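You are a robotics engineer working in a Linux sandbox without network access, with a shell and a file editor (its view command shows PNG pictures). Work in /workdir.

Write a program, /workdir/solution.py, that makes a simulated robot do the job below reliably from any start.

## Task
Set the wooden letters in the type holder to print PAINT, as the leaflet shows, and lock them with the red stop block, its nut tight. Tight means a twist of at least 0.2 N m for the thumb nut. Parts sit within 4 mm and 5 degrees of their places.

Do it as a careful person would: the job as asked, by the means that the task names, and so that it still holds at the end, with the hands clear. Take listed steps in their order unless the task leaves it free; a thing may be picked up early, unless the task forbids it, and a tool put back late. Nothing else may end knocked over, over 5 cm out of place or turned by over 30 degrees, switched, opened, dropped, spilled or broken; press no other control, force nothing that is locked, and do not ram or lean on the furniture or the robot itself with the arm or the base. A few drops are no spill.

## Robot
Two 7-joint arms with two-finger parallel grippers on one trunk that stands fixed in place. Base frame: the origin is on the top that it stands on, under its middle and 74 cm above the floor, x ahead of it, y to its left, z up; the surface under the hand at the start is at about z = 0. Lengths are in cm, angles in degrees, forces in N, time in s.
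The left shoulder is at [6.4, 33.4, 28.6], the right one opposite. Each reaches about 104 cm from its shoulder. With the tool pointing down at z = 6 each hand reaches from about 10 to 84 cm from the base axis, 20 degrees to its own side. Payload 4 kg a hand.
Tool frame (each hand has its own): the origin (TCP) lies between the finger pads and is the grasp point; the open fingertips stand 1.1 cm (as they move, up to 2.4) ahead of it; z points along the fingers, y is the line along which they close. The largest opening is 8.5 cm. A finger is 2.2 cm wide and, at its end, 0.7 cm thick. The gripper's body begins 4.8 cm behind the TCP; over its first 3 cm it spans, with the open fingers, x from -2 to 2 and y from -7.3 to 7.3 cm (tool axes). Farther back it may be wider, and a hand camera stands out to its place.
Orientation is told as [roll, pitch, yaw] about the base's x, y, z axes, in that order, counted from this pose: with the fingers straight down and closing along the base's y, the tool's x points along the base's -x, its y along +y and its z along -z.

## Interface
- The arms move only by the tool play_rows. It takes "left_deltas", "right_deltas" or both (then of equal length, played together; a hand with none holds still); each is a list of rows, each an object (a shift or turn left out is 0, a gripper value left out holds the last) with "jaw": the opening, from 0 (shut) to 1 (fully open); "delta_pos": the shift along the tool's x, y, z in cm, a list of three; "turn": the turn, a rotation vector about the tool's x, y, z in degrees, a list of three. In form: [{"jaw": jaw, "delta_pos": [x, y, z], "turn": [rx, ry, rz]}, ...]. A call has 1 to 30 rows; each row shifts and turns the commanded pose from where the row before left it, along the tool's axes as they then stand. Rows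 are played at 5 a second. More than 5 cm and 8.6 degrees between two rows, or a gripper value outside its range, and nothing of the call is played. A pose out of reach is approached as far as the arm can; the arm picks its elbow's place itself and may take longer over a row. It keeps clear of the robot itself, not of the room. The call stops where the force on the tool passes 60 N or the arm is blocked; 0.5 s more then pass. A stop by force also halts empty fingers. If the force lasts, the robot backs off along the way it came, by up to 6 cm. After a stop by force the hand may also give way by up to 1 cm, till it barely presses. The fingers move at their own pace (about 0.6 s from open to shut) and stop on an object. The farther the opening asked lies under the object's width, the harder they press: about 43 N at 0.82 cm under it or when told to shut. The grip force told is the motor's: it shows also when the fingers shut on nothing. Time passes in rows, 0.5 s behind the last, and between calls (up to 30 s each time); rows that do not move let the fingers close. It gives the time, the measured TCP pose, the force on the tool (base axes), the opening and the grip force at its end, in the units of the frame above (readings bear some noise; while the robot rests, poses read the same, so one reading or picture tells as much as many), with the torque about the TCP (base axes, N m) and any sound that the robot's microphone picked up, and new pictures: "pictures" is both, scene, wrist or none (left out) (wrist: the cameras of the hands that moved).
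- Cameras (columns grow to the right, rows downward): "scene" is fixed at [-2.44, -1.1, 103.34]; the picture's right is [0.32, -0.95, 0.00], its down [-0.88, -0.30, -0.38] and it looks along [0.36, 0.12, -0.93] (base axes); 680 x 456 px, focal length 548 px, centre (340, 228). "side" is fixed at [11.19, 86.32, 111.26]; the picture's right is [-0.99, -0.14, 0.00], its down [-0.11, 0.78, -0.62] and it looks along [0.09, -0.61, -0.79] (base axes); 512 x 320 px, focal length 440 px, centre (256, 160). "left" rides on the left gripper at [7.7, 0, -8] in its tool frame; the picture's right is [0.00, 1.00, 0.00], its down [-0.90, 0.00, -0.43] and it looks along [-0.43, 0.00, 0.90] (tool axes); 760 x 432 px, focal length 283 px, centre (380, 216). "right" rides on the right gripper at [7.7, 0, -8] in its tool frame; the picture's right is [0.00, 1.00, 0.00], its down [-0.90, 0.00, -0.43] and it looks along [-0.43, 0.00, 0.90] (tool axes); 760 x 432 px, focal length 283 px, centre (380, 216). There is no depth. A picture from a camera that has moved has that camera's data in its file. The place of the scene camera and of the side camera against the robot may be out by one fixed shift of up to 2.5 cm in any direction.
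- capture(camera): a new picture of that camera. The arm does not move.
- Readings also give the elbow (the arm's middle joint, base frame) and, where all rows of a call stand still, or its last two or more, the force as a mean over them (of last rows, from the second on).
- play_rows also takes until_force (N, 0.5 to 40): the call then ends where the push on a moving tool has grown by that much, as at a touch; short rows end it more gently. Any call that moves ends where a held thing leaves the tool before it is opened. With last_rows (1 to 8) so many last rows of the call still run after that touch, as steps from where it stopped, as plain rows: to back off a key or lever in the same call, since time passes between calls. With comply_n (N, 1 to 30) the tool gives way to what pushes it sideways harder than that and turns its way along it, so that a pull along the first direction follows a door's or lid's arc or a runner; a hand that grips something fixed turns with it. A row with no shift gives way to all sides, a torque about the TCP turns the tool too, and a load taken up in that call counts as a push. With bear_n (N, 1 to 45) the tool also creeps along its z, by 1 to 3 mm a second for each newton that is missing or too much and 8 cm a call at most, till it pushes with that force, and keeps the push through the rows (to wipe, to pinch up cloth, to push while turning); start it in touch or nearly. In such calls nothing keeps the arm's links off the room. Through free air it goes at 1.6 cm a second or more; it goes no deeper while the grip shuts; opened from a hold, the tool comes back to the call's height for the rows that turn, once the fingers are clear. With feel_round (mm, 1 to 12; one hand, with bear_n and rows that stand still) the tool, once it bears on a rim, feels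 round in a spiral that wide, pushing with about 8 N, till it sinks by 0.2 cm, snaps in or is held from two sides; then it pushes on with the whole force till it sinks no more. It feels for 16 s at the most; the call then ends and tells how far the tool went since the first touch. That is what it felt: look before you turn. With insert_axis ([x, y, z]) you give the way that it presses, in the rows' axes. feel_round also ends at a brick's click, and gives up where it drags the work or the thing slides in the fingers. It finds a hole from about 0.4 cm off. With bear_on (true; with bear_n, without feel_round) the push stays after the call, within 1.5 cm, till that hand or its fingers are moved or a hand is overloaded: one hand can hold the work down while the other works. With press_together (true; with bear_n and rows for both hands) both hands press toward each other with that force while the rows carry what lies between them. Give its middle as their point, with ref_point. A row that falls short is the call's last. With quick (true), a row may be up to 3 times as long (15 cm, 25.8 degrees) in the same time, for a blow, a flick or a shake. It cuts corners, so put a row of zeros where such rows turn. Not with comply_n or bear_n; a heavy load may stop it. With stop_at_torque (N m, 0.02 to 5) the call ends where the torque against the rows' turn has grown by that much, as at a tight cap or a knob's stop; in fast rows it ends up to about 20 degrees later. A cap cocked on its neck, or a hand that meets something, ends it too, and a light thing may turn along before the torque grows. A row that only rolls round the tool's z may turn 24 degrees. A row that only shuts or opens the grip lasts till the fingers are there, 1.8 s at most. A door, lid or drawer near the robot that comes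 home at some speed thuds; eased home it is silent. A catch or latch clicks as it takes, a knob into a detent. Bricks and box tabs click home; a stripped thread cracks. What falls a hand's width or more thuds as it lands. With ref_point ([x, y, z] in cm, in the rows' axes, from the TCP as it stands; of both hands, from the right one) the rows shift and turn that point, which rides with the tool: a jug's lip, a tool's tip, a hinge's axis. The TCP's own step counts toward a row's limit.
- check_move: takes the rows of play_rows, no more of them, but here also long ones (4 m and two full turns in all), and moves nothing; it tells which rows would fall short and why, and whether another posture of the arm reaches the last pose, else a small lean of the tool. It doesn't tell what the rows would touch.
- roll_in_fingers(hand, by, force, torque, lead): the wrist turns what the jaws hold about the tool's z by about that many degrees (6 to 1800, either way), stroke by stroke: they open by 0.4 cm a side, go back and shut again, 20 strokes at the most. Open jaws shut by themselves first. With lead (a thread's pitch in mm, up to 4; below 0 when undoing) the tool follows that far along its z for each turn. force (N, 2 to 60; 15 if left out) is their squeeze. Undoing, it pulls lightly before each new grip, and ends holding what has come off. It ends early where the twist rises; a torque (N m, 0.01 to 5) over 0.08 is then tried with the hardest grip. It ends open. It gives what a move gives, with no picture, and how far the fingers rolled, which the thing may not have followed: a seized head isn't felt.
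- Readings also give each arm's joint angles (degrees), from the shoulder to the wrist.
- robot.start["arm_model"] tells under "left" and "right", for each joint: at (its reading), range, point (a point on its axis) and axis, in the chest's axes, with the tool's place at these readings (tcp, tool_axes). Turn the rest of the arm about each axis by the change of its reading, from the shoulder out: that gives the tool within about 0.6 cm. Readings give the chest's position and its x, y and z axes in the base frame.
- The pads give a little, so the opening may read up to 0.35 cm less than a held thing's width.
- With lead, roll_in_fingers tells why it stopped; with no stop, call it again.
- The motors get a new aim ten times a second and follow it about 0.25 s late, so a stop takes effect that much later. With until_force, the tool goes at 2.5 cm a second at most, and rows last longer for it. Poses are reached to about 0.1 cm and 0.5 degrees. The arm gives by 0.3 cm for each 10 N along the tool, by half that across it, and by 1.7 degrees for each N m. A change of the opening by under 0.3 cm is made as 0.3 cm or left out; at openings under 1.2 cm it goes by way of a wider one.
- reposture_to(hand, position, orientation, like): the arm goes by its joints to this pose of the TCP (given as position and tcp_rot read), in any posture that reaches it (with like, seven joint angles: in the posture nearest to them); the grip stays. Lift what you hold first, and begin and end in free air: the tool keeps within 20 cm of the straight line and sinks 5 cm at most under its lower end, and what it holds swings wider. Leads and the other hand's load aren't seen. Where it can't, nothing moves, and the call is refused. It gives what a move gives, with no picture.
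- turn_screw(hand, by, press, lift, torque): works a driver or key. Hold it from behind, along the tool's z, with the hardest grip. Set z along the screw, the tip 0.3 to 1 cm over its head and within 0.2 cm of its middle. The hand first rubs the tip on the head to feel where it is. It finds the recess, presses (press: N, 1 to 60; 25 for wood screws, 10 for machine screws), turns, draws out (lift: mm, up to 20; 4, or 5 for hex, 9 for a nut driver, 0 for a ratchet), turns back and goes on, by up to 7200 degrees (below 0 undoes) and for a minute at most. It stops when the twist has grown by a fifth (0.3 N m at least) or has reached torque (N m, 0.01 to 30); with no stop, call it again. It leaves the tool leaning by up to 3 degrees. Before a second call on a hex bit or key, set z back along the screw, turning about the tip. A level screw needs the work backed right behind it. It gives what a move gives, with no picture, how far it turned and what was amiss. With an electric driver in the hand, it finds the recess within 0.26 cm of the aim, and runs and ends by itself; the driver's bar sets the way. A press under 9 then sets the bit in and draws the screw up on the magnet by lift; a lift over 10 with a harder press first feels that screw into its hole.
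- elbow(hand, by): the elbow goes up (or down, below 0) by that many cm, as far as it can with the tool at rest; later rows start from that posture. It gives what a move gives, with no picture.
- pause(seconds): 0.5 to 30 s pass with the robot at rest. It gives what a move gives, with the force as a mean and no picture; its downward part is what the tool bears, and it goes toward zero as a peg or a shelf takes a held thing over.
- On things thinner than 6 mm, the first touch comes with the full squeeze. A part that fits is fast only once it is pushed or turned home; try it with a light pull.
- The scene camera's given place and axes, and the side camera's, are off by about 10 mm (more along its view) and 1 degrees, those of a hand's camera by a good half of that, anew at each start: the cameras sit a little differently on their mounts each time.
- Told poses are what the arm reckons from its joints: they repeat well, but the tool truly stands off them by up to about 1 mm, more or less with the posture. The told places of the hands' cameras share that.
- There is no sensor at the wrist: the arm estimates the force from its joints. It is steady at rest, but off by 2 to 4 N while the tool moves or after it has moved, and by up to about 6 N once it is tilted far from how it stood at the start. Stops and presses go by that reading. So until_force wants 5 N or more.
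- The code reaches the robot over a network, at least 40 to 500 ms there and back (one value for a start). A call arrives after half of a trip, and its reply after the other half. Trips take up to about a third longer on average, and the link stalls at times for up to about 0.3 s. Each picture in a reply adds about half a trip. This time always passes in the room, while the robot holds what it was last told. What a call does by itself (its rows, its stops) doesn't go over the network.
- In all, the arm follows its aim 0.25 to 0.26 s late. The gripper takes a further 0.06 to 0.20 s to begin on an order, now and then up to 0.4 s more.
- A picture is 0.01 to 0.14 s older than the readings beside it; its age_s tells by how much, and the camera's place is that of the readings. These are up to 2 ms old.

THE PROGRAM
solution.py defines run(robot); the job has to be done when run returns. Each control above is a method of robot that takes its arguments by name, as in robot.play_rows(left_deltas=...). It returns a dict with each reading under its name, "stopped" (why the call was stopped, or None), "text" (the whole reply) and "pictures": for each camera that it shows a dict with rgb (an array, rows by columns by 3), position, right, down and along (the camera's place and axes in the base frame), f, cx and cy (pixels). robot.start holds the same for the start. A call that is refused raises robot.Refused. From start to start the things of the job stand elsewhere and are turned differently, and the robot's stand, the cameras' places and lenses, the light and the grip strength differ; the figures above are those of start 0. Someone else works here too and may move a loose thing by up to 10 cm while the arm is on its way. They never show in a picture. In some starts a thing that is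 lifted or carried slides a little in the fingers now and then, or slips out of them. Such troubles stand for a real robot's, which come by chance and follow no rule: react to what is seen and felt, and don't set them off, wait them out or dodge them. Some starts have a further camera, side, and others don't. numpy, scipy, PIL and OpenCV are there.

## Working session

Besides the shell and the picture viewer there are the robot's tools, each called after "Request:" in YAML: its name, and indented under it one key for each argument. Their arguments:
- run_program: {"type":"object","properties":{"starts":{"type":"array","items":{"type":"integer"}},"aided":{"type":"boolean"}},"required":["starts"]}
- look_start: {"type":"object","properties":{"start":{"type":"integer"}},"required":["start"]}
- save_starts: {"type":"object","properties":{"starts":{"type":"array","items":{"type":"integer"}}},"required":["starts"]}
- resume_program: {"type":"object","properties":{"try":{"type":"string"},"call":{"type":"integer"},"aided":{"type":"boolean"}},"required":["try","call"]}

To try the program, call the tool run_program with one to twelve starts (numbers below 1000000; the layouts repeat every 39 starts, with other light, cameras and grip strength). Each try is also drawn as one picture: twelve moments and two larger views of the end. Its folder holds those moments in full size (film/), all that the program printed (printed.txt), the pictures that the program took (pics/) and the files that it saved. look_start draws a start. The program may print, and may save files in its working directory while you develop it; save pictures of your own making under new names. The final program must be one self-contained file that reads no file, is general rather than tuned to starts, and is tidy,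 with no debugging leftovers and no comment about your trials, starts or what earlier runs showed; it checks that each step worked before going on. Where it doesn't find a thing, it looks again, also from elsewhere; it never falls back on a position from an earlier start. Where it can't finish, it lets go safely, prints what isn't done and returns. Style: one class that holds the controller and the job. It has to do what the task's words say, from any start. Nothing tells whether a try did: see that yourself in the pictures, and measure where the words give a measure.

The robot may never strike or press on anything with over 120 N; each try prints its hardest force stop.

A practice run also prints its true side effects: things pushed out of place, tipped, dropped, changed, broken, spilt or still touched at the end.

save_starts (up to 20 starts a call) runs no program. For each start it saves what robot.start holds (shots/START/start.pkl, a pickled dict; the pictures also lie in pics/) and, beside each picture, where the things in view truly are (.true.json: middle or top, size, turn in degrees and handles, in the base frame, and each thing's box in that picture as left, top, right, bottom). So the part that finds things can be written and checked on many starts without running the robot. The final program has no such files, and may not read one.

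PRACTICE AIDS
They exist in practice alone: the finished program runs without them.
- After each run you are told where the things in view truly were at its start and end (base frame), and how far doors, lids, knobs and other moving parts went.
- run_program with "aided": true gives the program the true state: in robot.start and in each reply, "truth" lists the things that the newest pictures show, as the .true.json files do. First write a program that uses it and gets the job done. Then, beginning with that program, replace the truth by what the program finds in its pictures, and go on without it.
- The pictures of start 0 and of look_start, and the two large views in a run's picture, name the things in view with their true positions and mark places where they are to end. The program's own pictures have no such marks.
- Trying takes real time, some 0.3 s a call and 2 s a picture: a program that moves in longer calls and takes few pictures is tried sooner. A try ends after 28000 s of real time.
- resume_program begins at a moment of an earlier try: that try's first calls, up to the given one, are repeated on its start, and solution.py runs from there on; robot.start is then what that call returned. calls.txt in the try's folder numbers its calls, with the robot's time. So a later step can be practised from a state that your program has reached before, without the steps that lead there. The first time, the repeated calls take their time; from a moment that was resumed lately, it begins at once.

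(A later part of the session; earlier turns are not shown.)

```bash
cd /workdir; cat src/a_head.py src/b_init.py src/c_models.py src/d_fit.py
```

```text
"""Set the letters T, N, I, A, P in the type holder and lock them with stop block and nut.

Lengths are in cm and angles in degrees. A pose is a 4 x 4 matrix, in the base frame unless
it is said otherwise. The holder's x axis runs along its channel, toward the open end.
"""
import functools
import itertools
from types import SimpleNamespace as Record

import cv2
import numpy as np
from numpy.linalg import inv, norm
from scipy import ndimage
from scipy.spatial.distance import cdist
from scipy.spatial.transform import Rotation

HANDS = ("left", "right")
ORDER = ("T", "N", "I", "A", "P", "stop", "nut")

# The handling.
TIGHT = 0.3         # the twist for the nut, in N m
STANDOFF = 9.0      # how far from its grip a hand stops to look
CARRY = 4.5         # how high over its goal a part is carried
JAW_PLAY = 0.9      # how much wider than a part the jaws open around it
ENTRY = {"letter": (0.6, 0, 0), "stop": (0.22, 0, 0), "nut": (0, 0, 0.6)}   # off their places

# The parts.
FLOOR, WALL, END, STUD, STUD_TOP = 0.9, 1.8, -11.0, 8.8, 3.4
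DEPTH = 4.8
WIDTH = {"T": 3.4, "N": 3.7, "I": 1.5, "A": 4.0, "P": 3.2, "E": 2.9, "L": 2.6}
GLYPH = {
    "T": [(-1.44, 2.15), (-1.44, 1.3), (-.43, 1.3), (-.43, -2.15), (.43, -2.15), (.43, 1.3),
          (1.44, 1.3), (1.44, 2.15)],
    "N": [(-1.6, 2.15), (-1.6, -2.15), (-.7, -2.15), (.77, .45), (.77, -2.15), (1.6, -2.15),
          (1.6, 2.15), (.7, 2.15), (-.77, -.45), (-.77, 2.15)],
    "I": [(-.5, 2.15), (-.5, -2.15), (.5, -2.15), (.5, 2.15)],
    "A": [(-.49, 2.15), (-1.75, -2.15), (-.88, -2.15), (-.62, -1.28), (.62, -1.28),
          (.88, -2.15), (1.75, -2.15), (.49, 2.15)],
    "P": [(1.36, 2.14), (-.3, 2.14), (-1.02, 1.83), (-1.33, 1.18), (-1.33, .36), (-1.04, -.3),
          (-.3, -.61), (.56, -.61), (.56, -2.15), (1.36, -2.15)],
    "E": [(-1.2, 2.15), (-1.2, 1.3), (.37, 1.3), (.37, .43), (-.91, .43), (-.91, -.38),
          (.37, -.38), (.37, -1.3), (-1.2, -1.3), (-1.2, -2.15), (1.2, -2.15), (1.2, 2.15)],
    "L": [(.24, 2.15), (.24, -1.3), (-1.05, -1.3), (-1.05, -2.15), (1.05, -2.15), (1.05, 2.15)],
}
P_COUNTER = [(.5, 1.3), (-.2, 1.3), (-.52, .97), (-.52, .55), (-.2, .22), (.5, .22)]
SYMMETRY = {"N": 180, "I": 180, "nut": 90}
LEAFLET_TO_WALL = 24.0
PRINTS = [
    ("print", [(0.9, 1.85), (19.3, 1.85), (19.3, 7.25), (0.9, 7.25)]),
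    ("red", [(13.9, 2.7), (18.3, 2.7), (18.3, 6.3), (13.9, 6.3)]),
    ("print", [(-16.1, 8.65), (-17.7, 5.1), (-3.9, 1.15), (-2.4, 4.7)]),
    ("red", [(-6.8, 5.7), (-7.7, 3.5), (-4.1, 2.5), (-3.4, 4.9)]),
    ("print", [(-18.8, 23.9), (-19.7, 21.8), (-11.3, 19.4), (-10.5, 21.6)]),
    ("red", [(4.1, 15.2), (3.2, 12.9), (6.3, 12.0), (7.0, 14.3)]),
]

# The robot. The fingers' outline is that of the open finger at -y, in the tool frame.
OPEN, HALF_FINGER = 8.5, 1.1
FINGER_OUTLINE = [
    ((1.169, -4.831, 0.684), (1.157, -4.22, 0.673), (0.79, 0.03, 0.61)),
    ((0.535, -4.154, 0.883), (-0.745, -4.156, 0.841), (-0.02, 0.91, 0.42)),
    ((-0.852, -4.155, 0.694), (-0.863, -4.151, -2.244), (-0.44, 0.9, 0.0)),
    ((0.88, -5.458, -2.265), (0.875, -5.456, -0.153), (0.63, -0.78, 0.0)),
    ((1.356, -5.304, -3.109), (1.356, -5.093, -2.929), (0.75, -0.43, 0.51)),
    ((0.868, -6.513, -3.42), (0.867, -5.928, -3.206), (0.69, -0.25, 0.68)),
    ((1.361, -6.763, -3.56), (1.361, -6.503, -3.552), (0.59, -0.03, 0.81)),
    ((1.359, -7.114, -3.828), (1.359, -6.914, -3.583), (0.79, -0.48, 0.39)),
    ((1.377, -7.059, -5.172), (1.379, -7.192, -4.115), (0.73, -0.68, -0.09)),
    ((1.796, -2.945, -4.889), (1.804, -2.397, -5.528), (-0.04, 0.76, 0.65)),
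]
POST = np.array([(0, 0, 2, 5.4), (0, 0, 7, 5.4), (5, 0, 11, 3.2), (-9, 0, 11, 5)]
                + [(-0.3 * z, 0, 11 + z, 3) for z in range(0, 80, 4)])

# Surface colours as mixtures: weight, mean and spread of (log red, log red/green, log green/blue)
# in a picture that is balanced so that the table top has TABLE_RGB.
TABLE_RGB = np.array([180.0, 145.0, 98.0])
BLURRED_GLYPH = (0.25, (4.68, .25, .33), (.16, .04, .06))
COLOURS = {
    "table": [(6, (5.24, .2, .37), (.13, .02, .03)), (1, (4.95, .22, .39), (.22, .025, .035))],
    "board": [(2, (4.9, .35, .41), (.14, .022, .03)), (.4, (4.55, .38, .44), (.22, .03, .04))],
    "wood": [(1, (5.1, .3, .48), (.18, .03, .05)), (1, (4.7, .36, .57), (.25, .04, .06)),
             BLURRED_GLYPH],
    "dark": [(1, (4.28, .18, .17), (.22, .045, .06)), (.4, (3.85, .33, .38), (.3, .07, .11)),
             BLURRED_GLYPH],
    "grey": [(1, (4.33, .04, .08), (.22, .03, .03)), (.5, (3.9, .06, .11), (.4, .06, .08))],
    "red": [(1, (5.1, .95, .21), (.18, .17, .07)), (.5, (4.6, 1.1, .37), (.3, .2, .1))],
    "brass": [(1, (4.95, .36, 1.05), (.3, .08, .17)), (.4, (5.45, .16, .65), (.12, .08, .15))],
    "white": [(1, (5.35, .08, .12), (.2, .035, .04))],
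}

# How things are looked for: their names, the colours that give them away and over how many cm
# these are pooled, the pixels per cm of the search and how far it goes from such a patch.
SEARCHES = (
    Record(names=("leaflet",), colours=("red",), pool=1.0, scale=2, reach=3),
    Record(names=("holder",), colours=("grey",), pool=2.5, scale=3, reach=12),
    Record(names=("stop",), colours=("red",), pool=1.2, scale=5, reach=2.5),
    Record(names=("nut",), colours=("brass",), pool=0.8, scale=7, reach=1),
    Record(names=tuple(WIDTH), colours=("dark", "wood"), pool=0.9, scale=6, reach=2),
)


def frame(shift=(0, 0, 0), turn=(0, 0, 0)):
    """The pose with this origin and this rotation vector."""
    pose = np.eye(4)
    pose[:3, :3] = cv2.Rodrigues(np.radians(np.asarray(turn, float)))[0]
    pose[:3, 3] = shift
    return pose


def turn_of(pose):
    return Rotation.from_matrix(pose[..., :3, :3]).as_rotvec(degrees=True)


def apply(pose, points):
    return np.asarray(points) @ pose[:3, :3].T + pose[:3, 3]


def nudged(pose, shift=(0, 0, 0), turn=(0, 0, 0)):
    """The pose shifted, and turned about its own origin, along the axes of its parent frame."""
    result = frame(turn=turn) @ pose
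    result[:3, 3] = pose[:3, 3] + shift
    return result


def unit(vectors):
    return vectors / (norm(vectors, axis=-1, keepdims=True) + 1e-12)


def tilt_of(pose):
    return np.degrees(np.arccos(np.clip(pose[2, 2], -1, 1)))


def alike(poses, pose):
    miss = inv(pose) @ poses
    return (norm(miss[..., :3, 3], axis=-1) < 3) & (norm(turn_of(miss), axis=-1) < 18)


def rectangle(x0, x1, y0, y1):
    return [(x0, y0), (x1, y0), (x1, y1), (x0, y1)]


def circle(radius, corners, x=0.0):
    angles = np.arange(corners) * 2 * np.pi / corners
    return np.c_[x + radius * np.cos(angles), radius * np.sin(angles)]


class Typesetter:
    """Sees the parts, plans and makes the arms' moves, and does the job.

    One hand works at a time while the other rests. A step that fails raises RuntimeError.
    """

    def __init__(self, robot):
        start = robot.start
        chest = frame(start["chest position"])
        chest[:3, :3] = np.array(start["chest axes"]).T
        self.robot = robot
        self.shapes = self.build_shapes()
        self.arms = {hand: self.arm_from(start["arm_model"][hand], chest) for hand in HANDS}
        self.tool, self.joints, self.opening = {}, {}, {}
        self.read(start)
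        self.hand = HANDS[0]
        self.rest = dict(self.joints)

        self.fixed_cameras = [camera for camera in start["pictures"] if camera not in HANDS]
        self.told_mount = {camera: np.eye(4) for camera in self.fixed_cameras}
        self.mount, self.table_samples = {}, {}
        self.calibrated = dict.fromkeys(HANDS, False)
        self.finger_views = {hand: [] for hand in HANDS}

        self.things = {}        # the poses of the things whose whereabouts are known
        self.last_seen = {}     # where things were before they went missing
        self.held = {}          # the part in the working hand, with its pose in the tool frame
        self.seated = {}        # the parts that are done, with their poses in the holder's frame
        self.bare = set()       # spots where the table top was seen to be free
        self.tried = {hand: [] for hand in HANDS}       # grips that have led to a setback

        self.places, reach = {"nut": frame((STUD, 0, FLOOR + self.shapes["stop"].size[2]))}, END
        for name in ORDER[:-1]:
            reach += self.shapes[name].size[0]
            self.places[name] = frame((reach - self.shapes[name].size[0] / 2, 0, FLOOR))

    # ---------------------------------------------------------------- shapes

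    @staticmethod
    def add_edge(shape, a, b, normals, style):
        """Sample the edge between two faces; the first normal points away from a dark side."""
        count = max(1, int(round(norm(b - a) / shape.spacing)))
        for share in (np.arange(count) + 0.5) / count:
            shape.edges.append(np.r_[a + share * (b - a), (b - a) / count, normals[0],
                                     normals[1], style == "dark", style == "crease"])

    @classmethod
    def add_prism(cls, shape, outline, low, high, colour, top=None, foot=None, sides=None):
        """Add an upright prism; top, foot and sides give the style of the edges to fit to."""
        up = np.array([0.0, 0.0, 1.0])
        ring = np.c_[outline, np.zeros(len(outline))]
        ahead = np.roll(ring, -1, axis=0)
        outward = unit(np.cross(ahead - ring, up))
        for a, b, normal, before in zip(ring, ahead, outward, np.roll(outward, 1, axis=0)):
            wall = np.array([a + low * up, b + low * up, b + high * up, a + high * up])
            if colour and high > low:
                shape.faces.append((wall, normal, colour))
            for style, i, j, other in ((top, 3, 2, up), (foot, 0, 1, -up), (sides, 0, 3, before)):
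                if style:
                    cls.add_edge(shape, wall[i], wall[j], (normal, other), style)
        if colour:
            shape.faces.append((ring + high * up, up, colour))
            if high > low:
                shape.faces.append((ring + low * up, -up, colour))

    @classmethod
    def build_shapes(cls):
        """Faces to draw, edges to fit and boxes to keep clear of, for everything in the job."""
        shapes = {}

        def new(name, spacing, *boxes):
            shapes[name] = Record(spacing=spacing, boxes=np.array(boxes, float), faces=[], edges=[])
            return lambda *args, **styles: cls.add_prism(shapes[name], *args, **styles)

        half = DEPTH / 2
        for name, width in WIDTH.items():
            add = new(name, 0.4, ((-width / 2, -half, 0), (width / 2, half, 2.0)))
            add(rectangle(-width / 2, width / 2, -half, half), 0, 1.97, "wood",
                top="crease", foot="any", sides="any")
            add(GLYPH[name], 1.98, 2.3, "dark", top="dark", foot="dark")
            if name == "P":
                add(P_COUNTER, 2.15, 2.15, "wood")

        add = new("stop", 0.4, ((-3, -half, 0), (3, half, 1.8)))
        add(rectangle(-2.98, 2.98, -2.38, 2.38), 0.03, 1.77, "red",
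            top="any", foot="any", sides="any")
        add(rectangle(0.3, 1.3, -0.38, 0.38), 1.78, 1.78, "hole", top="dark")

        add = new("nut", 0.4, ((-1.3, -1.3, 0), (1.3, 1.3, 1.4)))
        add(circle(0.8, 10), 0, 0.4, "brass")
        add(circle(1.3, 20), 0.4, 1.4, "brass", top="any", foot="any")
        add(circle(0.32, 10), 1.4, 1.4, "hole", top="dark")

        add = new("holder", 0.6, ((-12.2, -3.6, 0), (12.2, 3.6, FLOOR)),
                  ((-12.2, -3.6, 0), (12.2, -2.45, WALL)), ((-12.2, 2.45, 0), (12.2, 3.6, WALL)),
                  ((-12.2, -3.6, 0), (END, 3.6, WALL)),
                  ((STUD - 0.2, -0.2, 0), (STUD + 0.2, 0.2, STUD_TOP)))
        x, y, inner = 12.17, 3.58, 2.46
        add(rectangle(-x, x, -y, y), 0.05, FLOOR, "grey", foot="dark")
        add([(-x, -y), (x, -y), (x, -inner), (END, -inner), (END, inner), (x, inner), (x, y),
             (-x, y)], FLOOR, WALL - 0.03, "grey", top="any")
        add(circle(0.3, 8, STUD), FLOOR, STUD_TOP, "white")

        add = new("leaflet", 1.5, ((-21, 0, -12), (21, 29.7, 0)))
        add(rectangle(-21, 21, 0, 29.7), 0, 0, "white", top="any")
        for colour, outline in PRINTS:
            add(outline, 0, 0, colour, top="dark" if colour == "print" else None)

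        new("fingers", 0.25)
        for (a, b, normal), side in itertools.product(np.array(FINGER_OUTLINE), (1, -1)):
            mirror = np.array([1, side, 1])
            cls.add_edge(shapes["fingers"], a * mirror, b * mirror,
                         (normal * mirror, -normal * mirror), "dark")

        for shape in shapes.values():
            shape.edges = np.array(shape.edges)
            if shape.faces:
                shape.corners = np.vstack([face[0] for face in shape.faces])
                shape.first = np.cumsum([0] + [len(face[0]) for face in shape.faces])
                shape.normals = np.array([face[1] for face in shape.faces])
                shape.middle = shape.boxes[0].mean(axis=0)
                shape.size = shape.boxes[0, 1] - shape.boxes[0, 0]
        return shapes

    # ---------------------------------------------------------------- measuring by edges

    @staticmethod
    def pixels(view, points):
        """Where points, given in the camera's frame, fall in its picture."""
        return points[..., :2] / np.maximum(points[..., 2:], 0.5) * view.f + view.centre

    @staticmethod
    def sample(image, pixels):
        """The image's values at these pixels, and zero outside it."""
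        pixels = np.clip(pixels, -1e4, 1e4).astype(np.float32)
        values = cv2.remap(image, pixels.reshape(len(pixels), -1, 2), None, cv2.INTER_LINEAR)
        return values.reshape(pixels.shape[:-1] + image.shape[2:])

    def eye(self, view):
        return view.carrier @ self.mount[view.camera]

    def hidden(self, points, eye, things):
        """Which points the given things hide from the eye."""
        result = np.zeros(len(points), bool)
        for name, pose in things.items():
            local = apply(inv(pose), points)
            ray = apply(inv(pose), eye) - local + 1e-9
            for low, high in self.shapes[name].boxes:
                a, b = (low + 0.07 - local) / ray, (high - 0.07 - local) / ray
                enter, leave = np.minimum(a, b).max(axis=1), np.maximum(a, b).min(axis=1)
                result |= np.maximum(enter, 0) < np.minimum(leave, 1)
        return result

    def match_edges(self, name, pose, view, reach, others):
        """Search the picture across the thing's visible edges, up to reach pixels away.

        Gives the edge points in the camera's frame, how their images move with them, the
        offsets of the edges found and how distinct these are (0 to 1).
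        """
        edges, eye = self.shapes[name].edges, self.eye(view)
        to_camera = inv(eye) @ pose
        sight = unit(inv(to_camera)[:3, 3] - edges[:, :3])
        facing = np.sort([(sight * edges[:, 6:9]).sum(1), (sight * edges[:, 9:12]).sum(1)], axis=0)
        dark, crease_only = edges[:, 12] > 0, edges[:, 13] > 0
        rim = (facing[0] < 0) & (facing[1] > np.where(dark, 0, 0.2))
        used = (rim & ~crease_only) | ((facing[0] > 0.2) & ~dark)
        at = self.pixels(view, apply(to_camera, edges[:, :3]))
        used &= (np.abs(at - view.centre) < view.centre - 3).all(axis=1)
        if name != "fingers":
            blockers = {**others, name: pose}
            if name == "nut":
                del blockers[name]
            used &= self.sample(view.clear, at) > 0.99
            used &= ~self.hidden(apply(pose, edges[:, :3]), eye[:3, 3], blockers)
        if not used.any():
            return np.zeros((0, 3)), np.zeros((0, 3)), np.zeros(0), np.zeros(0)

        edges, at, dark = edges[used], at[used], dark[used]
        points = apply(to_camera, edges[:, :3])
        along = self.pixels(view, points + edges[:, 3:6] @ to_camera[:3, :3].T) - at
        across = unit(along[:, ::-1] * (1, -1))
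        outward = self.pixels(view, points + 0.1 * edges[:, 6:9] @ to_camera[:3, :3].T) - at
        across *= np.where((outward * across).sum(axis=1, keepdims=True) < 0, -1, 1)

        steps = np.arange(-reach - 2, reach + 2.01, 0.5)
        line = at[:, None] + steps[:, None] * across[:, None]
        taps = line[:, :, None] + np.linspace(-0.3, 0.3, 5)[:, None] * along[:, None, None]
        profile = self.sample(view.rgb, np.clip(taps, 0, 2 * view.centre)).mean(axis=2)
        change = 2 * ndimage.gaussian_filter1d(profile, 1.4, axis=1, order=1, mode="nearest")
        slope = np.where(dark[:, None], change @ (0.7, 0.3, 0), norm(change, axis=2) / 1.5)
        before, here, after = slope[:, 2:-4], slope[:, 3:-3], slope[:, 4:-2]
        peaks = here * (here >= before) * (here > after) * np.exp(-(steps[3:-3] / reach) ** 2)
        best = np.arange(len(at)), peaks.argmax(axis=1)
        bend = np.minimum(before[best] - 2 * here[best] + after[best], -1e-6)
        offset = steps[3:-3][best[1]] + np.clip(0.25 * (before - after)[best] / bend, -0.5, 0.5)
        distinct = np.clip((here[best] - 1.5) / 8, 0, 1) * (peaks[best] > 0)
        gain = np.c_[across * view.f, -((at - view.centre) * across).sum(axis=1)] / points[:, 2:]
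        return points, gain, offset, distinct

    def fit(self, name, pose, views, slack, reach=5.0, others=None, prior=None):
        """Move a pose until the thing's edges lie on those in the pictures.

        slack tells how far it may plausibly be from the prior: three shifts and three turns
        along the axes of its parent frame. Gives the pose and the share of edges that agree.
        """
        prior = pose if prior is None else prior
        stiffness = 1 / (np.array(slack, float) + 1e-4) ** 2
        agreed = np.zeros(0)
        for window in np.r_[reach, np.geomspace(reach, 2, 5), 2]:
            rows, offsets, weights = [], [], []
            for view in views:
                points, gain, offset, distinct = self.match_edges(name, pose, view, window,
                                                                  others or {})
                eye = self.eye(view)
                gain = gain @ eye[:3, :3].T
                lever = apply(eye, points) - pose[:3, 3]
                rows.append(np.c_[gain, np.radians(np.cross(lever, gain))])
                offsets.append(offset)
                weights.append(distinct)
            rows, offsets, weights = (np.concatenate(part) for part in (rows, offsets, weights))
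            drift = np.r_[pose[:3, 3] - prior[:3, 3], turn_of(pose @ inv(prior))]
            step = np.zeros(6)
            for scale in (window, window / 2, window / 4, window / 4):
                trust = 0.5 * weights / (1 + ((offsets - rows @ step) / scale) ** 2)
                step = np.linalg.solve(rows.T @ (rows * trust[:, None]) + np.diag(stiffness),
                                       rows.T @ (trust * offsets) - stiffness * drift)
            pose = nudged(pose, step[:3], step[3:])
            agreed = (np.abs(offsets - rows @ step) < 0.8) * np.minimum(1, 3 * weights)
        return pose, agreed.sum() / max(len(agreed), 15)

    def calibrate(self, hand):
        """Find how the hand's camera sits on its mount, from the open fingers in its pictures."""
        views = [Record(**{**vars(view), "carrier": np.eye(4)}) for view in self.finger_views[hand]]
        pose = np.eye(4)
        if not self.calibrated[hand]:
            edges = self.shapes["fingers"].edges
            shifts = np.array(list(itertools.product(np.arange(-1.8, 1.81, 0.15), repeat=3)))
            inside, outside = (
                self.pixels(views[-1], apply(inv(self.mount[hand]),
                                             edges[:, :3] + side * edges[:, 6:9] + shifts[:, None]))
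                for side in (-0.15, 0.15))
            red = cv2.GaussianBlur(views[-1].rgb[..., 0], (0, 0), 1.5)
            contrast = np.clip(self.sample(red, outside) - self.sample(red, inside), -60, 60)
            contrast *= (np.abs(inside - views[-1].centre) < views[-1].centre).all(axis=2)
            pose = frame(shifts[contrast.sum(axis=1).argmax()])
        pose, quality = self.fit("fingers", pose, views, (1, 1, 1, 1, 1, 1), reach=6)
        if quality > 0.6:
            self.mount[hand] = inv(pose) @ self.mount[hand]
            self.calibrated[hand] = True
```

```bash
cd /workdir; cat src/e_arm.py src/f_plan.py
```

```text
    # ---------------------------------------------------------------- the robot's body

    @staticmethod
    def arm_from(model, chest):
        axes = unit(np.array(model["axis"]) @ chest[:3, :3].T)
        limits = np.array(model["range"], float).T
        limits[0, 3] = max(limits[0, 3], 20)        # an arm stretched out is hard to steer
        return Record(at=np.array(model["at"]), limits=limits,
                      axes=axes, cross=np.cross(np.eye(3), axes[:, None]),
                      points=apply(chest, [*model["point"], model["tcp"]]),
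                      tool_axes=chest[:3, :3] @ np.array(model["tool_axes"]).T)

    def chain(self, hand, joints):
        """Tool poses, joint points and joint axes for a batch of joint angles."""
        arm = self.arms[hand]
        turns = np.radians(np.atleast_2d(joints) - arm.at)[..., None, None]
        turns = np.eye(3) + np.sin(turns) * arm.cross + (1 - np.cos(turns)) * arm.cross @ arm.cross
        rotation, point = np.tile(np.eye(3), (len(turns), 1, 1)), arm.points[0]
        points, axes = np.empty((2, len(turns), 7, 3))
        for i in range(7):
            points[:, i], axes[:, i] = point, rotation @ arm.axes[i]
            rotation = rotation @ turns[:, i]
            point = point + rotation @ (arm.points[i + 1] - arm.points[i])
        tools = np.tile(np.eye(4), (len(turns), 1, 1))
        tools[:, :3, :3], tools[:, :3, 3] = rotation @ arm.tool_axes, point
        return tools, points, axes

    def solve(self, hand, poses, joints):
        """Joint angles near the given ones that reach the poses, and which of them do."""
        for _ in range(25):
            tools, points, axes = self.chain(hand, joints)
            miss = np.c_[poses[:, :3, 3] - tools[:, :3, 3],
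                         30 * np.radians(turn_of(poses @ inv(tools)))]
            jacobian = np.dstack([np.cross(axes, tools[:, None, :3, 3] - points), 30 * axes])
            pull = np.linalg.solve(jacobian.swapaxes(1, 2) @ jacobian + 2 * np.eye(6),
                                   miss[..., None])
            step = np.degrees(jacobian @ pull)[..., 0]
            joints = joints + step / np.maximum(1, np.abs(step).max(axis=1, keepdims=True) / 15)
        joints = (joints + 180) % 360 - 180
        return joints, (norm(miss, axis=1) < 0.05) & (self.spare(hand, joints).min(axis=1) > 3)

    def spare(self, hand, joints):
        """How far the joints are from their limits."""
        low, high = self.arms[hand].limits
        return np.minimum(joints - low, high - joints)

    def postures(self, hand, poses, swivel):
        """Rough elbow-up postures for the poses, with the elbow swung aside by swivel."""
        arm = self.arms[hand]
        wrist = poses[:, :3, 3] - 31 * poses[:, :3, 2] - arm.points[0]
        joints = np.tile([0.0, 30, 0, 100, 0, 50, 0], (len(poses), 1))
        joints[:, 0] = np.degrees(np.arctan2(wrist[:, 1], wrist[:, 0])) * arm.axes[0, 2]
        joints[:, 2] = swivel
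        tools, _, axes = self.chain(hand, joints)
        rest = inv(tools) @ poses
        twist = np.arctan2(rest[:, 1, 0] - rest[:, 0, 1], rest[:, 0, 0] + rest[:, 1, 1])
        joints[:, 6] = np.degrees(twist) * (axes[:, 6] * tools[:, :3, 2]).sum(axis=1)
        return joints

    @staticmethod
    def tip(opening):
        """How far the fingertips stand ahead of the TCP at this opening."""
        return np.interp(opening, (0, 2.5, 4.8, 6.4, 8.5), (2.4, 2.36, 2.11, 1.8, 1.1))

    @classmethod
    def hand_balls(cls, opening):
        """The hand with its cameras as balls (x, y, z, radius) in the tool frame."""
        tip, pad = cls.tip(opening), opening / 2
        balls = [(0, 0, -7.2, 2.5), (0, 0, -10.5, 4.2), (0, 0, -14, 4.5), (4.5, 0, -11, 2.2),
                 (8.3, 0, -9.6, 2.6), (4.5, 0, -17, 3.8)]
        for side in (-1, 1):
            half = [(x, pad + 0.35, tip - z, 0.37)
                    for x in (-0.78, -0.26, 0.26, 0.78) for z in np.arange(0.35, 3.8, 0.55)]
            half += [(x, pad + 0.75, tip - z, 0.5) for x in (-0.4, 0.4) for z in (1.3, 2, 2.7, 3.4)]
            for x in (-1, 0, 1):
                half += [(x, pad + 0.9, tip - 4.9, 1.15), (x, pad / 2 + 1, tip - 6.6, 1.3),
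                         (0.6 * x, pad + 2.3, tip - 5.3, 1.0),
                         (0.6 * x, 0.7 * pad + 3.5, tip - 6.6, 1.1),
                         (0.6 * x, 0.4 * pad + 4.7, tip - 8, 1.2)]
            half += [(0, 3.5, -8, 2.3), (0, 5.8, -8.3, 1.6), (4.5, 3, -17, 3.2)]
            balls += [(x, side * y, z, radius) for x, y, z, radius in half]
        return np.array(balls)

    def arm_balls(self, hand, joints):
        """The arm from its foot to the flange as balls, for a batch of joint angles."""
        points = self.chain(hand, joints)[1]
        knots = np.stack([points[:, 0] * (1, 1, 0), *points.swapaxes(0, 1)[[1, 3, 5, 6]]], axis=1)
        balls = []
        for i, (count, joint, link) in enumerate(((7, 5.2, 5), (9, 7, 5), (7, 7, 4.6),
                                                  (4, 6, 4.5))):
            for k in range(count):
                centre = knots[:, i] + (knots[:, i + 1] - knots[:, i]) * k / count
                balls.append(np.c_[centre, np.full(len(centre), link if k else joint)])
        return np.stack(balls, axis=1)

    @staticmethod
    def carried(tools, balls):
        """Balls of the tool frame at each of a batch of tool poses."""
        tools = tools.reshape(-1, 4, 4)
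        centres = balls[:, :3] @ tools[:, :3, :3].swapaxes(1, 2) + tools[:, None, :3, 3]
        return np.dstack([centres, np.broadcast_to(balls[:, 3], centres.shape[:2])])

    def body_balls(self, hand, joints, opening):
        return np.vstack([self.arm_balls(hand, joints)[0],
                          self.carried(self.chain(hand, joints)[0], self.hand_balls(opening))[0]])

    @staticmethod
    def shaded(eye, rays, balls):
        """Which rays from the eye meet one of the balls."""
        to = (balls[:, :3] - eye).astype(np.float32)
        tangent = (to ** 2).sum(axis=1) - balls[:, 3] ** 2
        outside = tangent > 0
        hits = unit(rays).astype(np.float32) @ to[outside].T
        return (hits > np.sqrt(tangent[outside]).astype(np.float32)).any(axis=-1)

    # ---------------------------------------------------------------- planning

    def room(self, hand, joints, opening, margin=0.0):
        """For a batch of postures, the gap to each obstacle as a share of the gap wanted."""
        balls = [self.hand_balls(opening)]
        for name, pose in self.held.items() if margin else ():
            grid = list(itertools.product(*np.linspace(*self.shapes[name].boxes[0], 3).T))
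            balls.append(np.c_[apply(pose, grid), np.zeros(len(grid))])
        arm = self.arm_balls(hand, joints)
        balls = np.hstack([arm[:, 12:], self.carried(self.chain(hand, joints)[0],
                                                     np.vstack(balls))]).astype(np.float32)
        centres, radii = balls[..., :3], balls[..., 3]

        distances = [centres[..., 2] - 0.1]
        for name, pose in self.things.items():
            local = apply(inv(pose), centres)
            distances += [norm(np.maximum(0, np.maximum(low - local, local - high)), axis=-1)
                          for low, high in self.shapes[name].boxes]
            if name == "leaflet":
                behind = np.cross((0, 0, 1), pose[:3, 0])
                distances.append(LEAFLET_TO_WALL - (centres - pose[:3, 3]) @ behind)
        other = HANDS[hand == HANDS[0]]
        for fixed in (arm[0, :8], POST, self.body_balls(other, self.rest[other], OPEN)):
            apart = cdist(centres.reshape(-1, 3), fixed[:, :3]) - fixed[:, 3]
            distances.append(apart.min(axis=1).reshape(radii.shape))
        return ((np.array(distances) - radii) / (0.1 + margin + 0.3 * radii)).min(axis=2).T

    def rate(self, hand, poses, opening, approaches=None, approach_opening=None):
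        """The cost of bringing the hand to each pose, straight from its approach pose.

        Also gives the postures at the approach poses. What can't be done costs infinity.
        """
        poses = np.array(poses)
        approaches = poses if approaches is None else np.array(approaches)
        costs, postures = np.full(len(poses), np.inf), np.zeros((len(poses), 7))
        for swivel in (0, -40, 40):
            ends, reached = self.solve(hand, poses, self.postures(hand, poses, swivel))
            starts, approached = self.solve(hand, approaches, ends)
            good = np.flatnonzero(reached & approached & (np.abs(ends - starts).max(axis=1) < 45))
            if not len(good):
                continue
            ends, starts = ends[good], starts[good]
            room = np.min([self.room(hand, ends, opening),
                           self.room(hand, 0.7 * ends + 0.3 * starts, opening),
                           self.room(hand, starts, approach_opening or opening)], axis=0)
            spare = np.minimum(self.spare(hand, ends), self.spare(hand, starts))
            cost = (np.abs(starts - self.joints[hand]).max(axis=1) + 0.5 * abs(swivel)
                    + (200 / spare).sum(axis=1) + (60 / np.maximum(room, 0.1)).sum(axis=1)
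                    + 3 * np.maximum(0, 60 - ends[:, 3]))
            better = (room.min(axis=1) > 0.25) & (cost < costs[good])
            costs[good[better]], postures[good[better]] = cost[better], starts[better]
        failures = sum(alike(poses, pose) for pose in self.tried[hand])
        costs += np.where(failures < 3, 150 * failures, np.inf) + 80 * (hand != self.hand)
        return costs + 100 * ~alike(approaches, self.tool[hand]), postures

    def passable(self, hand, start, end):
        """Whether the arm can turn its joints evenly from one posture to the other."""
        way = np.linspace(start, end, int(np.abs(end - start).max() / 2) + 3)
        room = self.room(hand, way, self.opening[hand], margin=1.0)
        tightest_end = np.minimum(room[0], room[-1])
        return (room >= np.minimum(1, tightest_end - 0.2 * np.abs(tightest_end))).all()

    def route(self, hand, goal):
        """The shortest series of postures that takes the arm safely to the goal, if any."""
        ends = np.array([self.joints[hand], goal])
        lifts = (6, 15, 28)
        raised = [nudged(tool, (0, 0, lift))
                  for tool in self.chain(hand, ends)[0] for lift in lifts]
        above, reached = self.solve(hand, np.array(raised), ends.repeat(len(lifts), axis=0))
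        drawn_in = [(end[0], 0, 0, 105, 0, 75, end[6]) for end in ends]
        stops = np.array([*ends, *drawn_in, *above[reached]])
        routes = [[0, *via, 1] for count in range(5)
                  for via in itertools.permutations(range(2, len(stops)), count)]
        routes.sort(key=lambda way: (np.abs(np.diff(stops[way], axis=0)).max(axis=1) + 20).sum())
        passable = functools.cache(lambda a, b: self.passable(hand, stops[a], stops[b]))
        return next((list(stops[way]) for way in routes if all(map(passable, way, way[1:]))), None)

    def cheapest(self, plans):
        """The cheapest of the plans to whose posture the arm has a free way, if any."""
        plans = sorted(plans, key=lambda plan: plan.cost)
        first = {(plan.hand, *np.round(plan.posture / 10)): plan for plan in reversed(plans)}
        plans = sorted(first.values(), key=lambda plan: plan.cost)
        return next((plan for plan in plans[:12] if self.route(plan.hand, plan.posture)), None)

    # ---------------------------------------------------------------- moving

    def read(self, reply):
        for hand in HANDS:
            tool = frame(reply[f"{hand}_position"])
            angles = Rotation.from_euler("xyz", reply[f"{hand}_tcp_rot"], degrees=True)
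            tool[:3, :3] = angles.as_matrix() * (-1, 1, -1)
            self.tool[hand] = tool
            self.joints[hand] = np.array(reply[f"{hand}_joint angles"], float)
            self.opening[hand] = reply[f"{hand}_gripper_width"]
        return reply

    def play(self, rows, **options):
        return self.read(self.robot.play_rows(**{f"{self.hand}_deltas": rows}, **options))

    def set_jaws(self, opening):
        self.play([{"jaw": float(np.clip(opening / OPEN, 0, 1))}])

    def glide(self, *poses, step=1.5, **options):
        """Move the tool straight through the poses, step cm a row; tells if nothing stopped it."""
        rows = []
        for start, goal in zip((self.tool[self.hand], *poses), poses):
            shift, turn = goal[:3, 3] - start[:3, 3], turn_of(inv(start) @ goal)
            count = int(max(norm(shift) / step, norm(turn) / 5)) + 1
            for share in np.arange(count) / count:
                axes = (start @ frame(turn=share * turn))[:3, :3]
                rows.append({"delta_pos": (shift @ axes / count).tolist(),
                             "turn": (turn / count).tolist()})
        return not any(self.play(rows[first:first + 30], **options)["stopped"]
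                       for first in range(0, len(rows), 30))

    def rise(self, height):
        return self.glide(nudged(self.tool[self.hand], (0, 0, height)))

    def travel(self, hand, goal):
        """Make the hand the working one and bring its arm to the posture."""
        if hand != self.hand:
            self.travel(self.hand, self.rest[self.hand])
            self.hand = hand
        if norm(self.chain(hand, goal)[0][0] - self.tool[hand]) < 0.2:
            return
        stops = self.route(hand, goal)
        if not stops:
            raise RuntimeError(f"there is no free way for the {hand} arm")
        for start, end in zip(stops, stops[1:]):
            for joints in np.linspace(start, end, int(np.abs(end - start)[:6].max() / 60) + 2)[1:]:
                tool = self.chain(hand, joints)[0][0]
                angles = Rotation.from_matrix(tool[:3, :3] * (-1, 1, -1)).as_euler("xyz", True)
                reply = self.read(self.robot.reposture_to(
                    hand=hand, position=tool[:3, 3].tolist(), orientation=angles.tolist(),
                    like=joints.tolist()))
                if reply["stopped"]:
                    raise RuntimeError(reply["stopped"])

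    def choose_rest(self, hand):
        """Give a hand that is near the holder a place to wait, high up and off to its side."""
        holder, shoulder = self.things["holder"][:2, 3], self.arms[hand].points[0]
        if norm(self.tool[hand][:2, 3] - holder) > 50:
            return
        bearings = np.arange(-30, 91, 15)
        poses = [frame((*shoulder[:2], 36), (0, 0, np.sign(shoulder[1]) * bearing))
                 @ frame((36, 0, 0), (180, 0, 0)) for bearing in bearings]
        costs, postures = self.rate(hand, poses, OPEN)
        if np.isfinite(costs).any():
            self.rest[hand] = postures[np.argmin(costs + 3 * np.abs(bearings - 30))]
            self.travel(hand, self.rest[hand])
```

```bash
cd /workdir; cat src/g_see.py
```

```text
    # ---------------------------------------------------------------- seeing

    def picture(self, camera):
        return self.view_of(camera, self.robot.capture(camera=camera)["pictures"][camera])

    def view_of(self, camera, picture):
        """The picture with its geometry, and a mask of where the robot doesn't cover it."""
        told = frame(picture["position"])
        told[:3, :3] = Rotation.from_matrix(
            np.c_[picture["right"], picture["down"], picture["along"]]).as_matrix()
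        if camera not in self.told_mount:
            self.told_mount[camera] = inv(self.tool[camera]) @ told
        self.mount.setdefault(camera, self.told_mount[camera])
        view = Record(camera=camera, rgb=np.asarray(picture["rgb"], np.float32), f=picture["f"],
                      centre=np.array([picture["cx"], picture["cy"]]) - 0.5,
                      carrier=told @ inv(self.told_mount[camera]))
        if camera in HANDS:
            self.tool[camera] = view.carrier
            if self.opening[camera] > OPEN - 0.05 and len(self.finger_views[camera]) < 5:
                self.finger_views[camera].append(view)
                self.calibrate(camera)

        height, width = view.rgb.shape[:2]
        grid = np.dstack(np.meshgrid(np.arange(1.5, width, 4), np.arange(1.5, height, 4)))
        eye = self.eye(view)
        rays = np.insert(grid - view.centre, 2, view.f, axis=2) @ eye[:3, :3].T
        body = [self.body_balls(hand, self.joints[hand], self.opening[hand]) for hand in HANDS]
        covered = self.shaded(eye[:3, 3], rays, np.vstack([POST, *body]))
        clear = cv2.resize((~covered).astype(np.float32), (width, height))
        view.clear = cv2.erode(clear, np.ones((3, 3)))
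        return view

    @staticmethod
    def tones(rgb):
        red, green, blue = np.moveaxis(np.log(rgb + 8, dtype=np.float32), -1, 0)
        return red, red - green, green - blue

    def table_colour(self, view):
        """How the camera sees the table top: the commonest yellowish tone in its wide views."""
        samples = self.table_samples.setdefault(view.camera, [])
        if not samples or (len(samples) < 6 and view.carrier[2, 3] > 25):
            samples.append(cv2.blur(view.rgb, (5, 5))[::6, ::6].reshape(-1, 3))
        rgb = np.vstack(samples)
        red, warm, yellow = self.tones(rgb)
        likely = (red > 4.5) & (yellow > 0.2) & (warm > 0) & (warm < 0.82 * yellow)
        counts = np.histogram2d(warm[likely], yellow[likely], 70, [(0, 0.7)] * 2)[0]
        peak = np.unravel_index(ndimage.gaussian_filter(counts, 1.5).argmax(), counts.shape)
        off = np.hypot(warm - (peak[0] + 0.5) / 100, yellow - (peak[1] + 0.5) / 100)
        return np.percentile(rgb[off < off.min() + 0.04], 60, axis=0)

    def classify(self, view):
        """For each surface colour, how likely it is that each pixel shows it."""
        balance = (TABLE_RGB / self.table_colour(view)).astype(np.float32)
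        tones = self.tones(cv2.GaussianBlur(view.rgb, (0, 0), 0.7) * balance)
        odds = {colour: sum(float(weight / np.prod(spread)) * np.exp(
                    -sum(((tone - m) / s) ** 2 for tone, m, s in zip(tones, mean, spread)) / 2)
                    for weight, mean, spread in mixture)
                for colour, mixture in COLOURS.items()}
        total = sum(odds.values()) + 5
        shows = {colour: odds[colour] / total for colour in odds}
        shows["print"] = shows["dark"] + shows["grey"] + shows["wood"]
        return shows

    def draw(self, things, eye, to_pixels, size):
        """For each colour, a mask of where the eye sees it on the things."""
        colours, labels = [None], np.zeros(size, np.uint8)
        for name, pose in things.items():
            shape, local = self.shapes[name], (eye - pose[:3, 3]) @ pose[:3, :3]
            corners = np.int32(np.clip(to_pixels(apply(pose, shape.corners)), -4e3, 4e3) * 8)
            facing = ((local - shape.corners[shape.first[:-1]]) * shape.normals).sum(axis=1) > 0
            for i in np.flatnonzero(facing)[::1 if local[2] > shape.middle[2] * 2 else -1]:
                colour = shape.faces[i][2]
                colours += [colour] * (colour not in colours)
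                cv2.fillPoly(labels, [corners[shape.first[i]:shape.first[i + 1]]],
                             colours.index(colour), cv2.LINE_8, 3)
        return {colour: np.float32(labels == i) for i, colour in enumerate(colours) if i}

    def draw_in(self, view, things):
        eye = self.eye(view)
        return self.draw(things, eye[:3, 3], lambda at: self.pixels(view, apply(inv(eye), at)),
                         view.clear.shape)

    def lies(self, name):
        """The ways in which a thing can lie, upright first, with a point that marks it out."""
        if name == "leaflet":
            return [(frame((0, 0, 0.55), (60, 0, 0)), (*np.mean(outline, axis=0), 0))
                    for colour, outline in PRINTS[:4] if colour == "red"]
        shape, result = self.shapes[name], []
        for turn in ((0, 0, 0), (0, 90, 0), (0, 180, 0), (0, -90, 0), (90, 0, 0), (-90, 0, 0)):
            pose = frame(turn=turn)
            pose[2, 3] = -apply(pose, shape.corners)[:, 2].min() + 0.3 * (name != "holder")
            result.append((pose, shape.middle))
        return result[:{"holder": 1, "E": 1, "L": 1, "nut": 3}.get(name, 6)]

    def guesses(self, view, search, seed, lies):
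        """Match the things, lying in these ways and turned every way, to the colours at a seed."""
        eye, scale = self.eye(view), search.scale
        reach = int(search.reach * scale)
        half = int(scale * (0.6 * self.shapes[search.names[0]].size.max() + 2))

        def to_pixels(points):
            rays = points - eye[:3, 3]
            level = eye[:2, 3] + rays[:, :2] * (seed[2] - eye[2, 3]) / np.minimum(rays[:, 2:], -1)
            return (level - seed[:2]) * scale + half

        steps = np.arange(-half - reach, half + reach + 1) / scale
        at = self.pixels(view, apply(inv(eye), seed + np.dstack(np.meshgrid(steps, steps, 0))))
        known = self.sample(view.unexplained, at)
        evidence = {colour: (2 * self.sample(shows, at) - 1) * known
                    for colour, shows in view.shows.items()}
        for name, (lie, mark) in lies:
            results = []
            height = apply(lie, mark)[2]
            foot = eye[:3, 3] + (seed - eye[:3, 3]) * (eye[2, 3] - height) / (eye[2, 3] - seed[2])
            for yaw in range(0, 360 if tilt_of(lie) > 1 else SYMMETRY.get(name, 360),
                             6 if scale < 4 else 10):
                pose = frame(turn=(0, 0, yaw)) @ lie
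                pose[:2, 3] += (foot - apply(pose, mark))[:2]
                masks = self.draw(self.with_load(name, pose), eye[:3, 3], to_pixels,
                                  (2 * half + 1,) * 2)
                scores = np.zeros((2 * reach + 1,) * 2)
                for colour in masks.keys() & evidence.keys():
                    scores += cv2.matchTemplate(evidence[colour], masks[colour], cv2.TM_CCORR)
                _, score, _, shift = cv2.minMaxLoc(scores)
                pose[:2, 3] += (np.array(shift) - reach) / scale
                results.append(Record(name=name, pose=pose, score=score / scale ** 2))
            yield max(results, key=lambda guess: guess.score)

    def with_load(self, name, pose):
        seated = self.seated.items() if name == "holder" else ()
        return {name: pose, **{part: pose @ place for part, place in seated}}

    def seeds(self, view, search):
        """Points over the table where the colours of the search gather, the strongest first."""
        eye = self.eye(view)
        points = np.dstack(np.meshgrid(np.arange(-10, 105, 0.25), np.arange(-80, 95, 0.25), 1.5))
        at = self.pixels(view, apply(inv(eye), points))
        shows = self.sample(sum(view.shows[c] for c in search.colours) * view.unexplained, at)
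        shows *= norm(points[..., :2] - eye[:2, 3], axis=2) < 2 * eye[2, 3]
        pooled = cv2.GaussianBlur(shows, (0, 0), 4 * search.pool)
        peaks = (pooled > 0.28) & (pooled == ndimage.maximum_filter(pooled, int(14 * search.pool)))
        return points[peaks][np.argsort(-pooled[peaks])][:6 + 2 * len(search.names)]

    def judge(self, name, pose, view, others):
        """Refine a guess by the edges, and tell how well edges and colours then bear it out."""
        eye = self.eye(view)
        resolution = view.f / norm(pose[:3, 3] - eye[:3, 3])
        slack = (1, 1, 0.4, 4, 4, 6) if name in ORDER + tuple(WIDTH) else (2, 2, 0.1, 0.3, 0.3, 4)
        if view.camera not in HANDS:
            slack = np.maximum(slack, (0, 0, 2, 1, 1, 0))
        reach = np.clip(resolution * self.shapes[name].size.max() / 14, 3, 12)
        pose, edges = self.fit(name, pose, [view], slack, reach,
                               {**others, **self.with_load(name, pose)})
        masks = self.draw_in(view, self.with_load(name, pose))
        area = support = 1e-3
        for colour in masks.keys() & view.shows.keys():
            seen = masks[colour] * view.unexplained
            area, support = area + seen.sum(), support + (seen * view.shows[colour]).sum()
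        outline = self.pixels(view, apply(inv(eye) @ pose, self.shapes[name].edges[:, :3]))
        return Record(name=name, pose=pose, edges=edges, colours=support / area,
                      seen=self.sample(view.unexplained, outline).mean(),
                      score=(2 * support - area) * (edges + 0.5))

    def sightings(self, view, search):
        """What is likely to be at each seed of the search."""
        names = [name for name in search.names if name not in {**self.seated, **self.held}]
        lies = [(name, lie) for name in names for lie in self.lies(name)]
        others = self.with_load("holder", self.things["holder"]) if "holder" in self.things else {}
        for seed in self.seeds(view, search) if names else ():
            at = self.pixels(view, apply(inv(self.eye(view)), [seed]))
            if self.sample(view.unexplained, at)[0] < 0.5:
                continue
            guesses = sorted(self.guesses(view, search, seed, lies), key=lambda g: -g.score)
            guesses = [guess for guess in guesses[:5] if guess.score > max(1, 0.7 * guesses[0].score)]
            if names == ["holder"]:
                guesses += [Record(name="holder", pose=guess.pose @ frame(turn=(0, 0, 180)))
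                            for guess in guesses]
            results = [self.judge(guess.name, guess.pose, view, others) for guess in guesses]
            if results:
                best = max(results, key=lambda result: result.score)
                best.rivals = results  #DEV
                yield best

    def spot(self, view):
        """Note the poses of the things that the picture shows, and give their names."""
        view.shows, view.unexplained = self.classify(view), view.clear.copy()

        def explain(things):
            for mask in self.draw_in(view, things).values():
                view.unexplained *= 1 - mask

        explain({name: self.tool[self.hand] @ pose for name, pose in self.held.items()})
        found = {}
        view.log = []  #DEV
        for search in SEARCHES:
            for sighting in self.sightings(view, search):
                name = sighting.name
                view.log.append(sighting)  #DEV
                if sighting.edges > 0.55 and sighting.colours > 0.55 and (
                        sighting.seen > (0.75 if search.scale > 4 else 0.4)) and (
                        name not in found or sighting.score > found[name].score):
                    found[name] = sighting
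                    self.things.update(self.with_load(name, sighting.pose))
                    if name != "holder":
                        explain({name: sighting.pose})
                    if len(search.names) == 1:
                        break
            if search.names == ("leaflet",) and "leaflet" in self.things:
                explain({"leaflet": self.things["leaflet"]})
            if search.names == ("holder",):
                explain({name: self.things[name] for name in self.seated})
        return list(found)

    def confirm(self, name, pose, view):
        return self.fit(name, pose, [view], (0.1, 0.1, 0.1, 1, 1, 1), 2, self.things)[1] > 0.5

    def measure_held(self, name, view):
        pose, quality = self.fit(name, self.held[name], [view], (0.5, 0.05, 0.3, 0.5, 5, 0.5), 8)
        print("  held", name, round(quality, 2), (pose - self.held[name])[:3, 3].round(2), turn_of(pose @ inv(self.held[name])).round(1))  #DEV
        return pose

    def track_holder(self, view):
        others = {**self.things, **{name: view.carrier @ pose for name, pose in self.held.items()}}
        pose, quality = self.fit("holder", self.things["holder"], [view], (1, 1, 0.1, 0.2, 0.2, 3),
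                                 8, others)
        print("  holder", round(quality, 2), (pose - self.things["holder"])[:3, 3].round(2), turn_of(pose @ inv(self.things["holder"])).round(1))  #DEV
        if quality > 0.45:
            self.things["holder"] = pose
            self.things.update({name: pose @ place for name, place in self.seated.items()})
        return quality > 0.45
```

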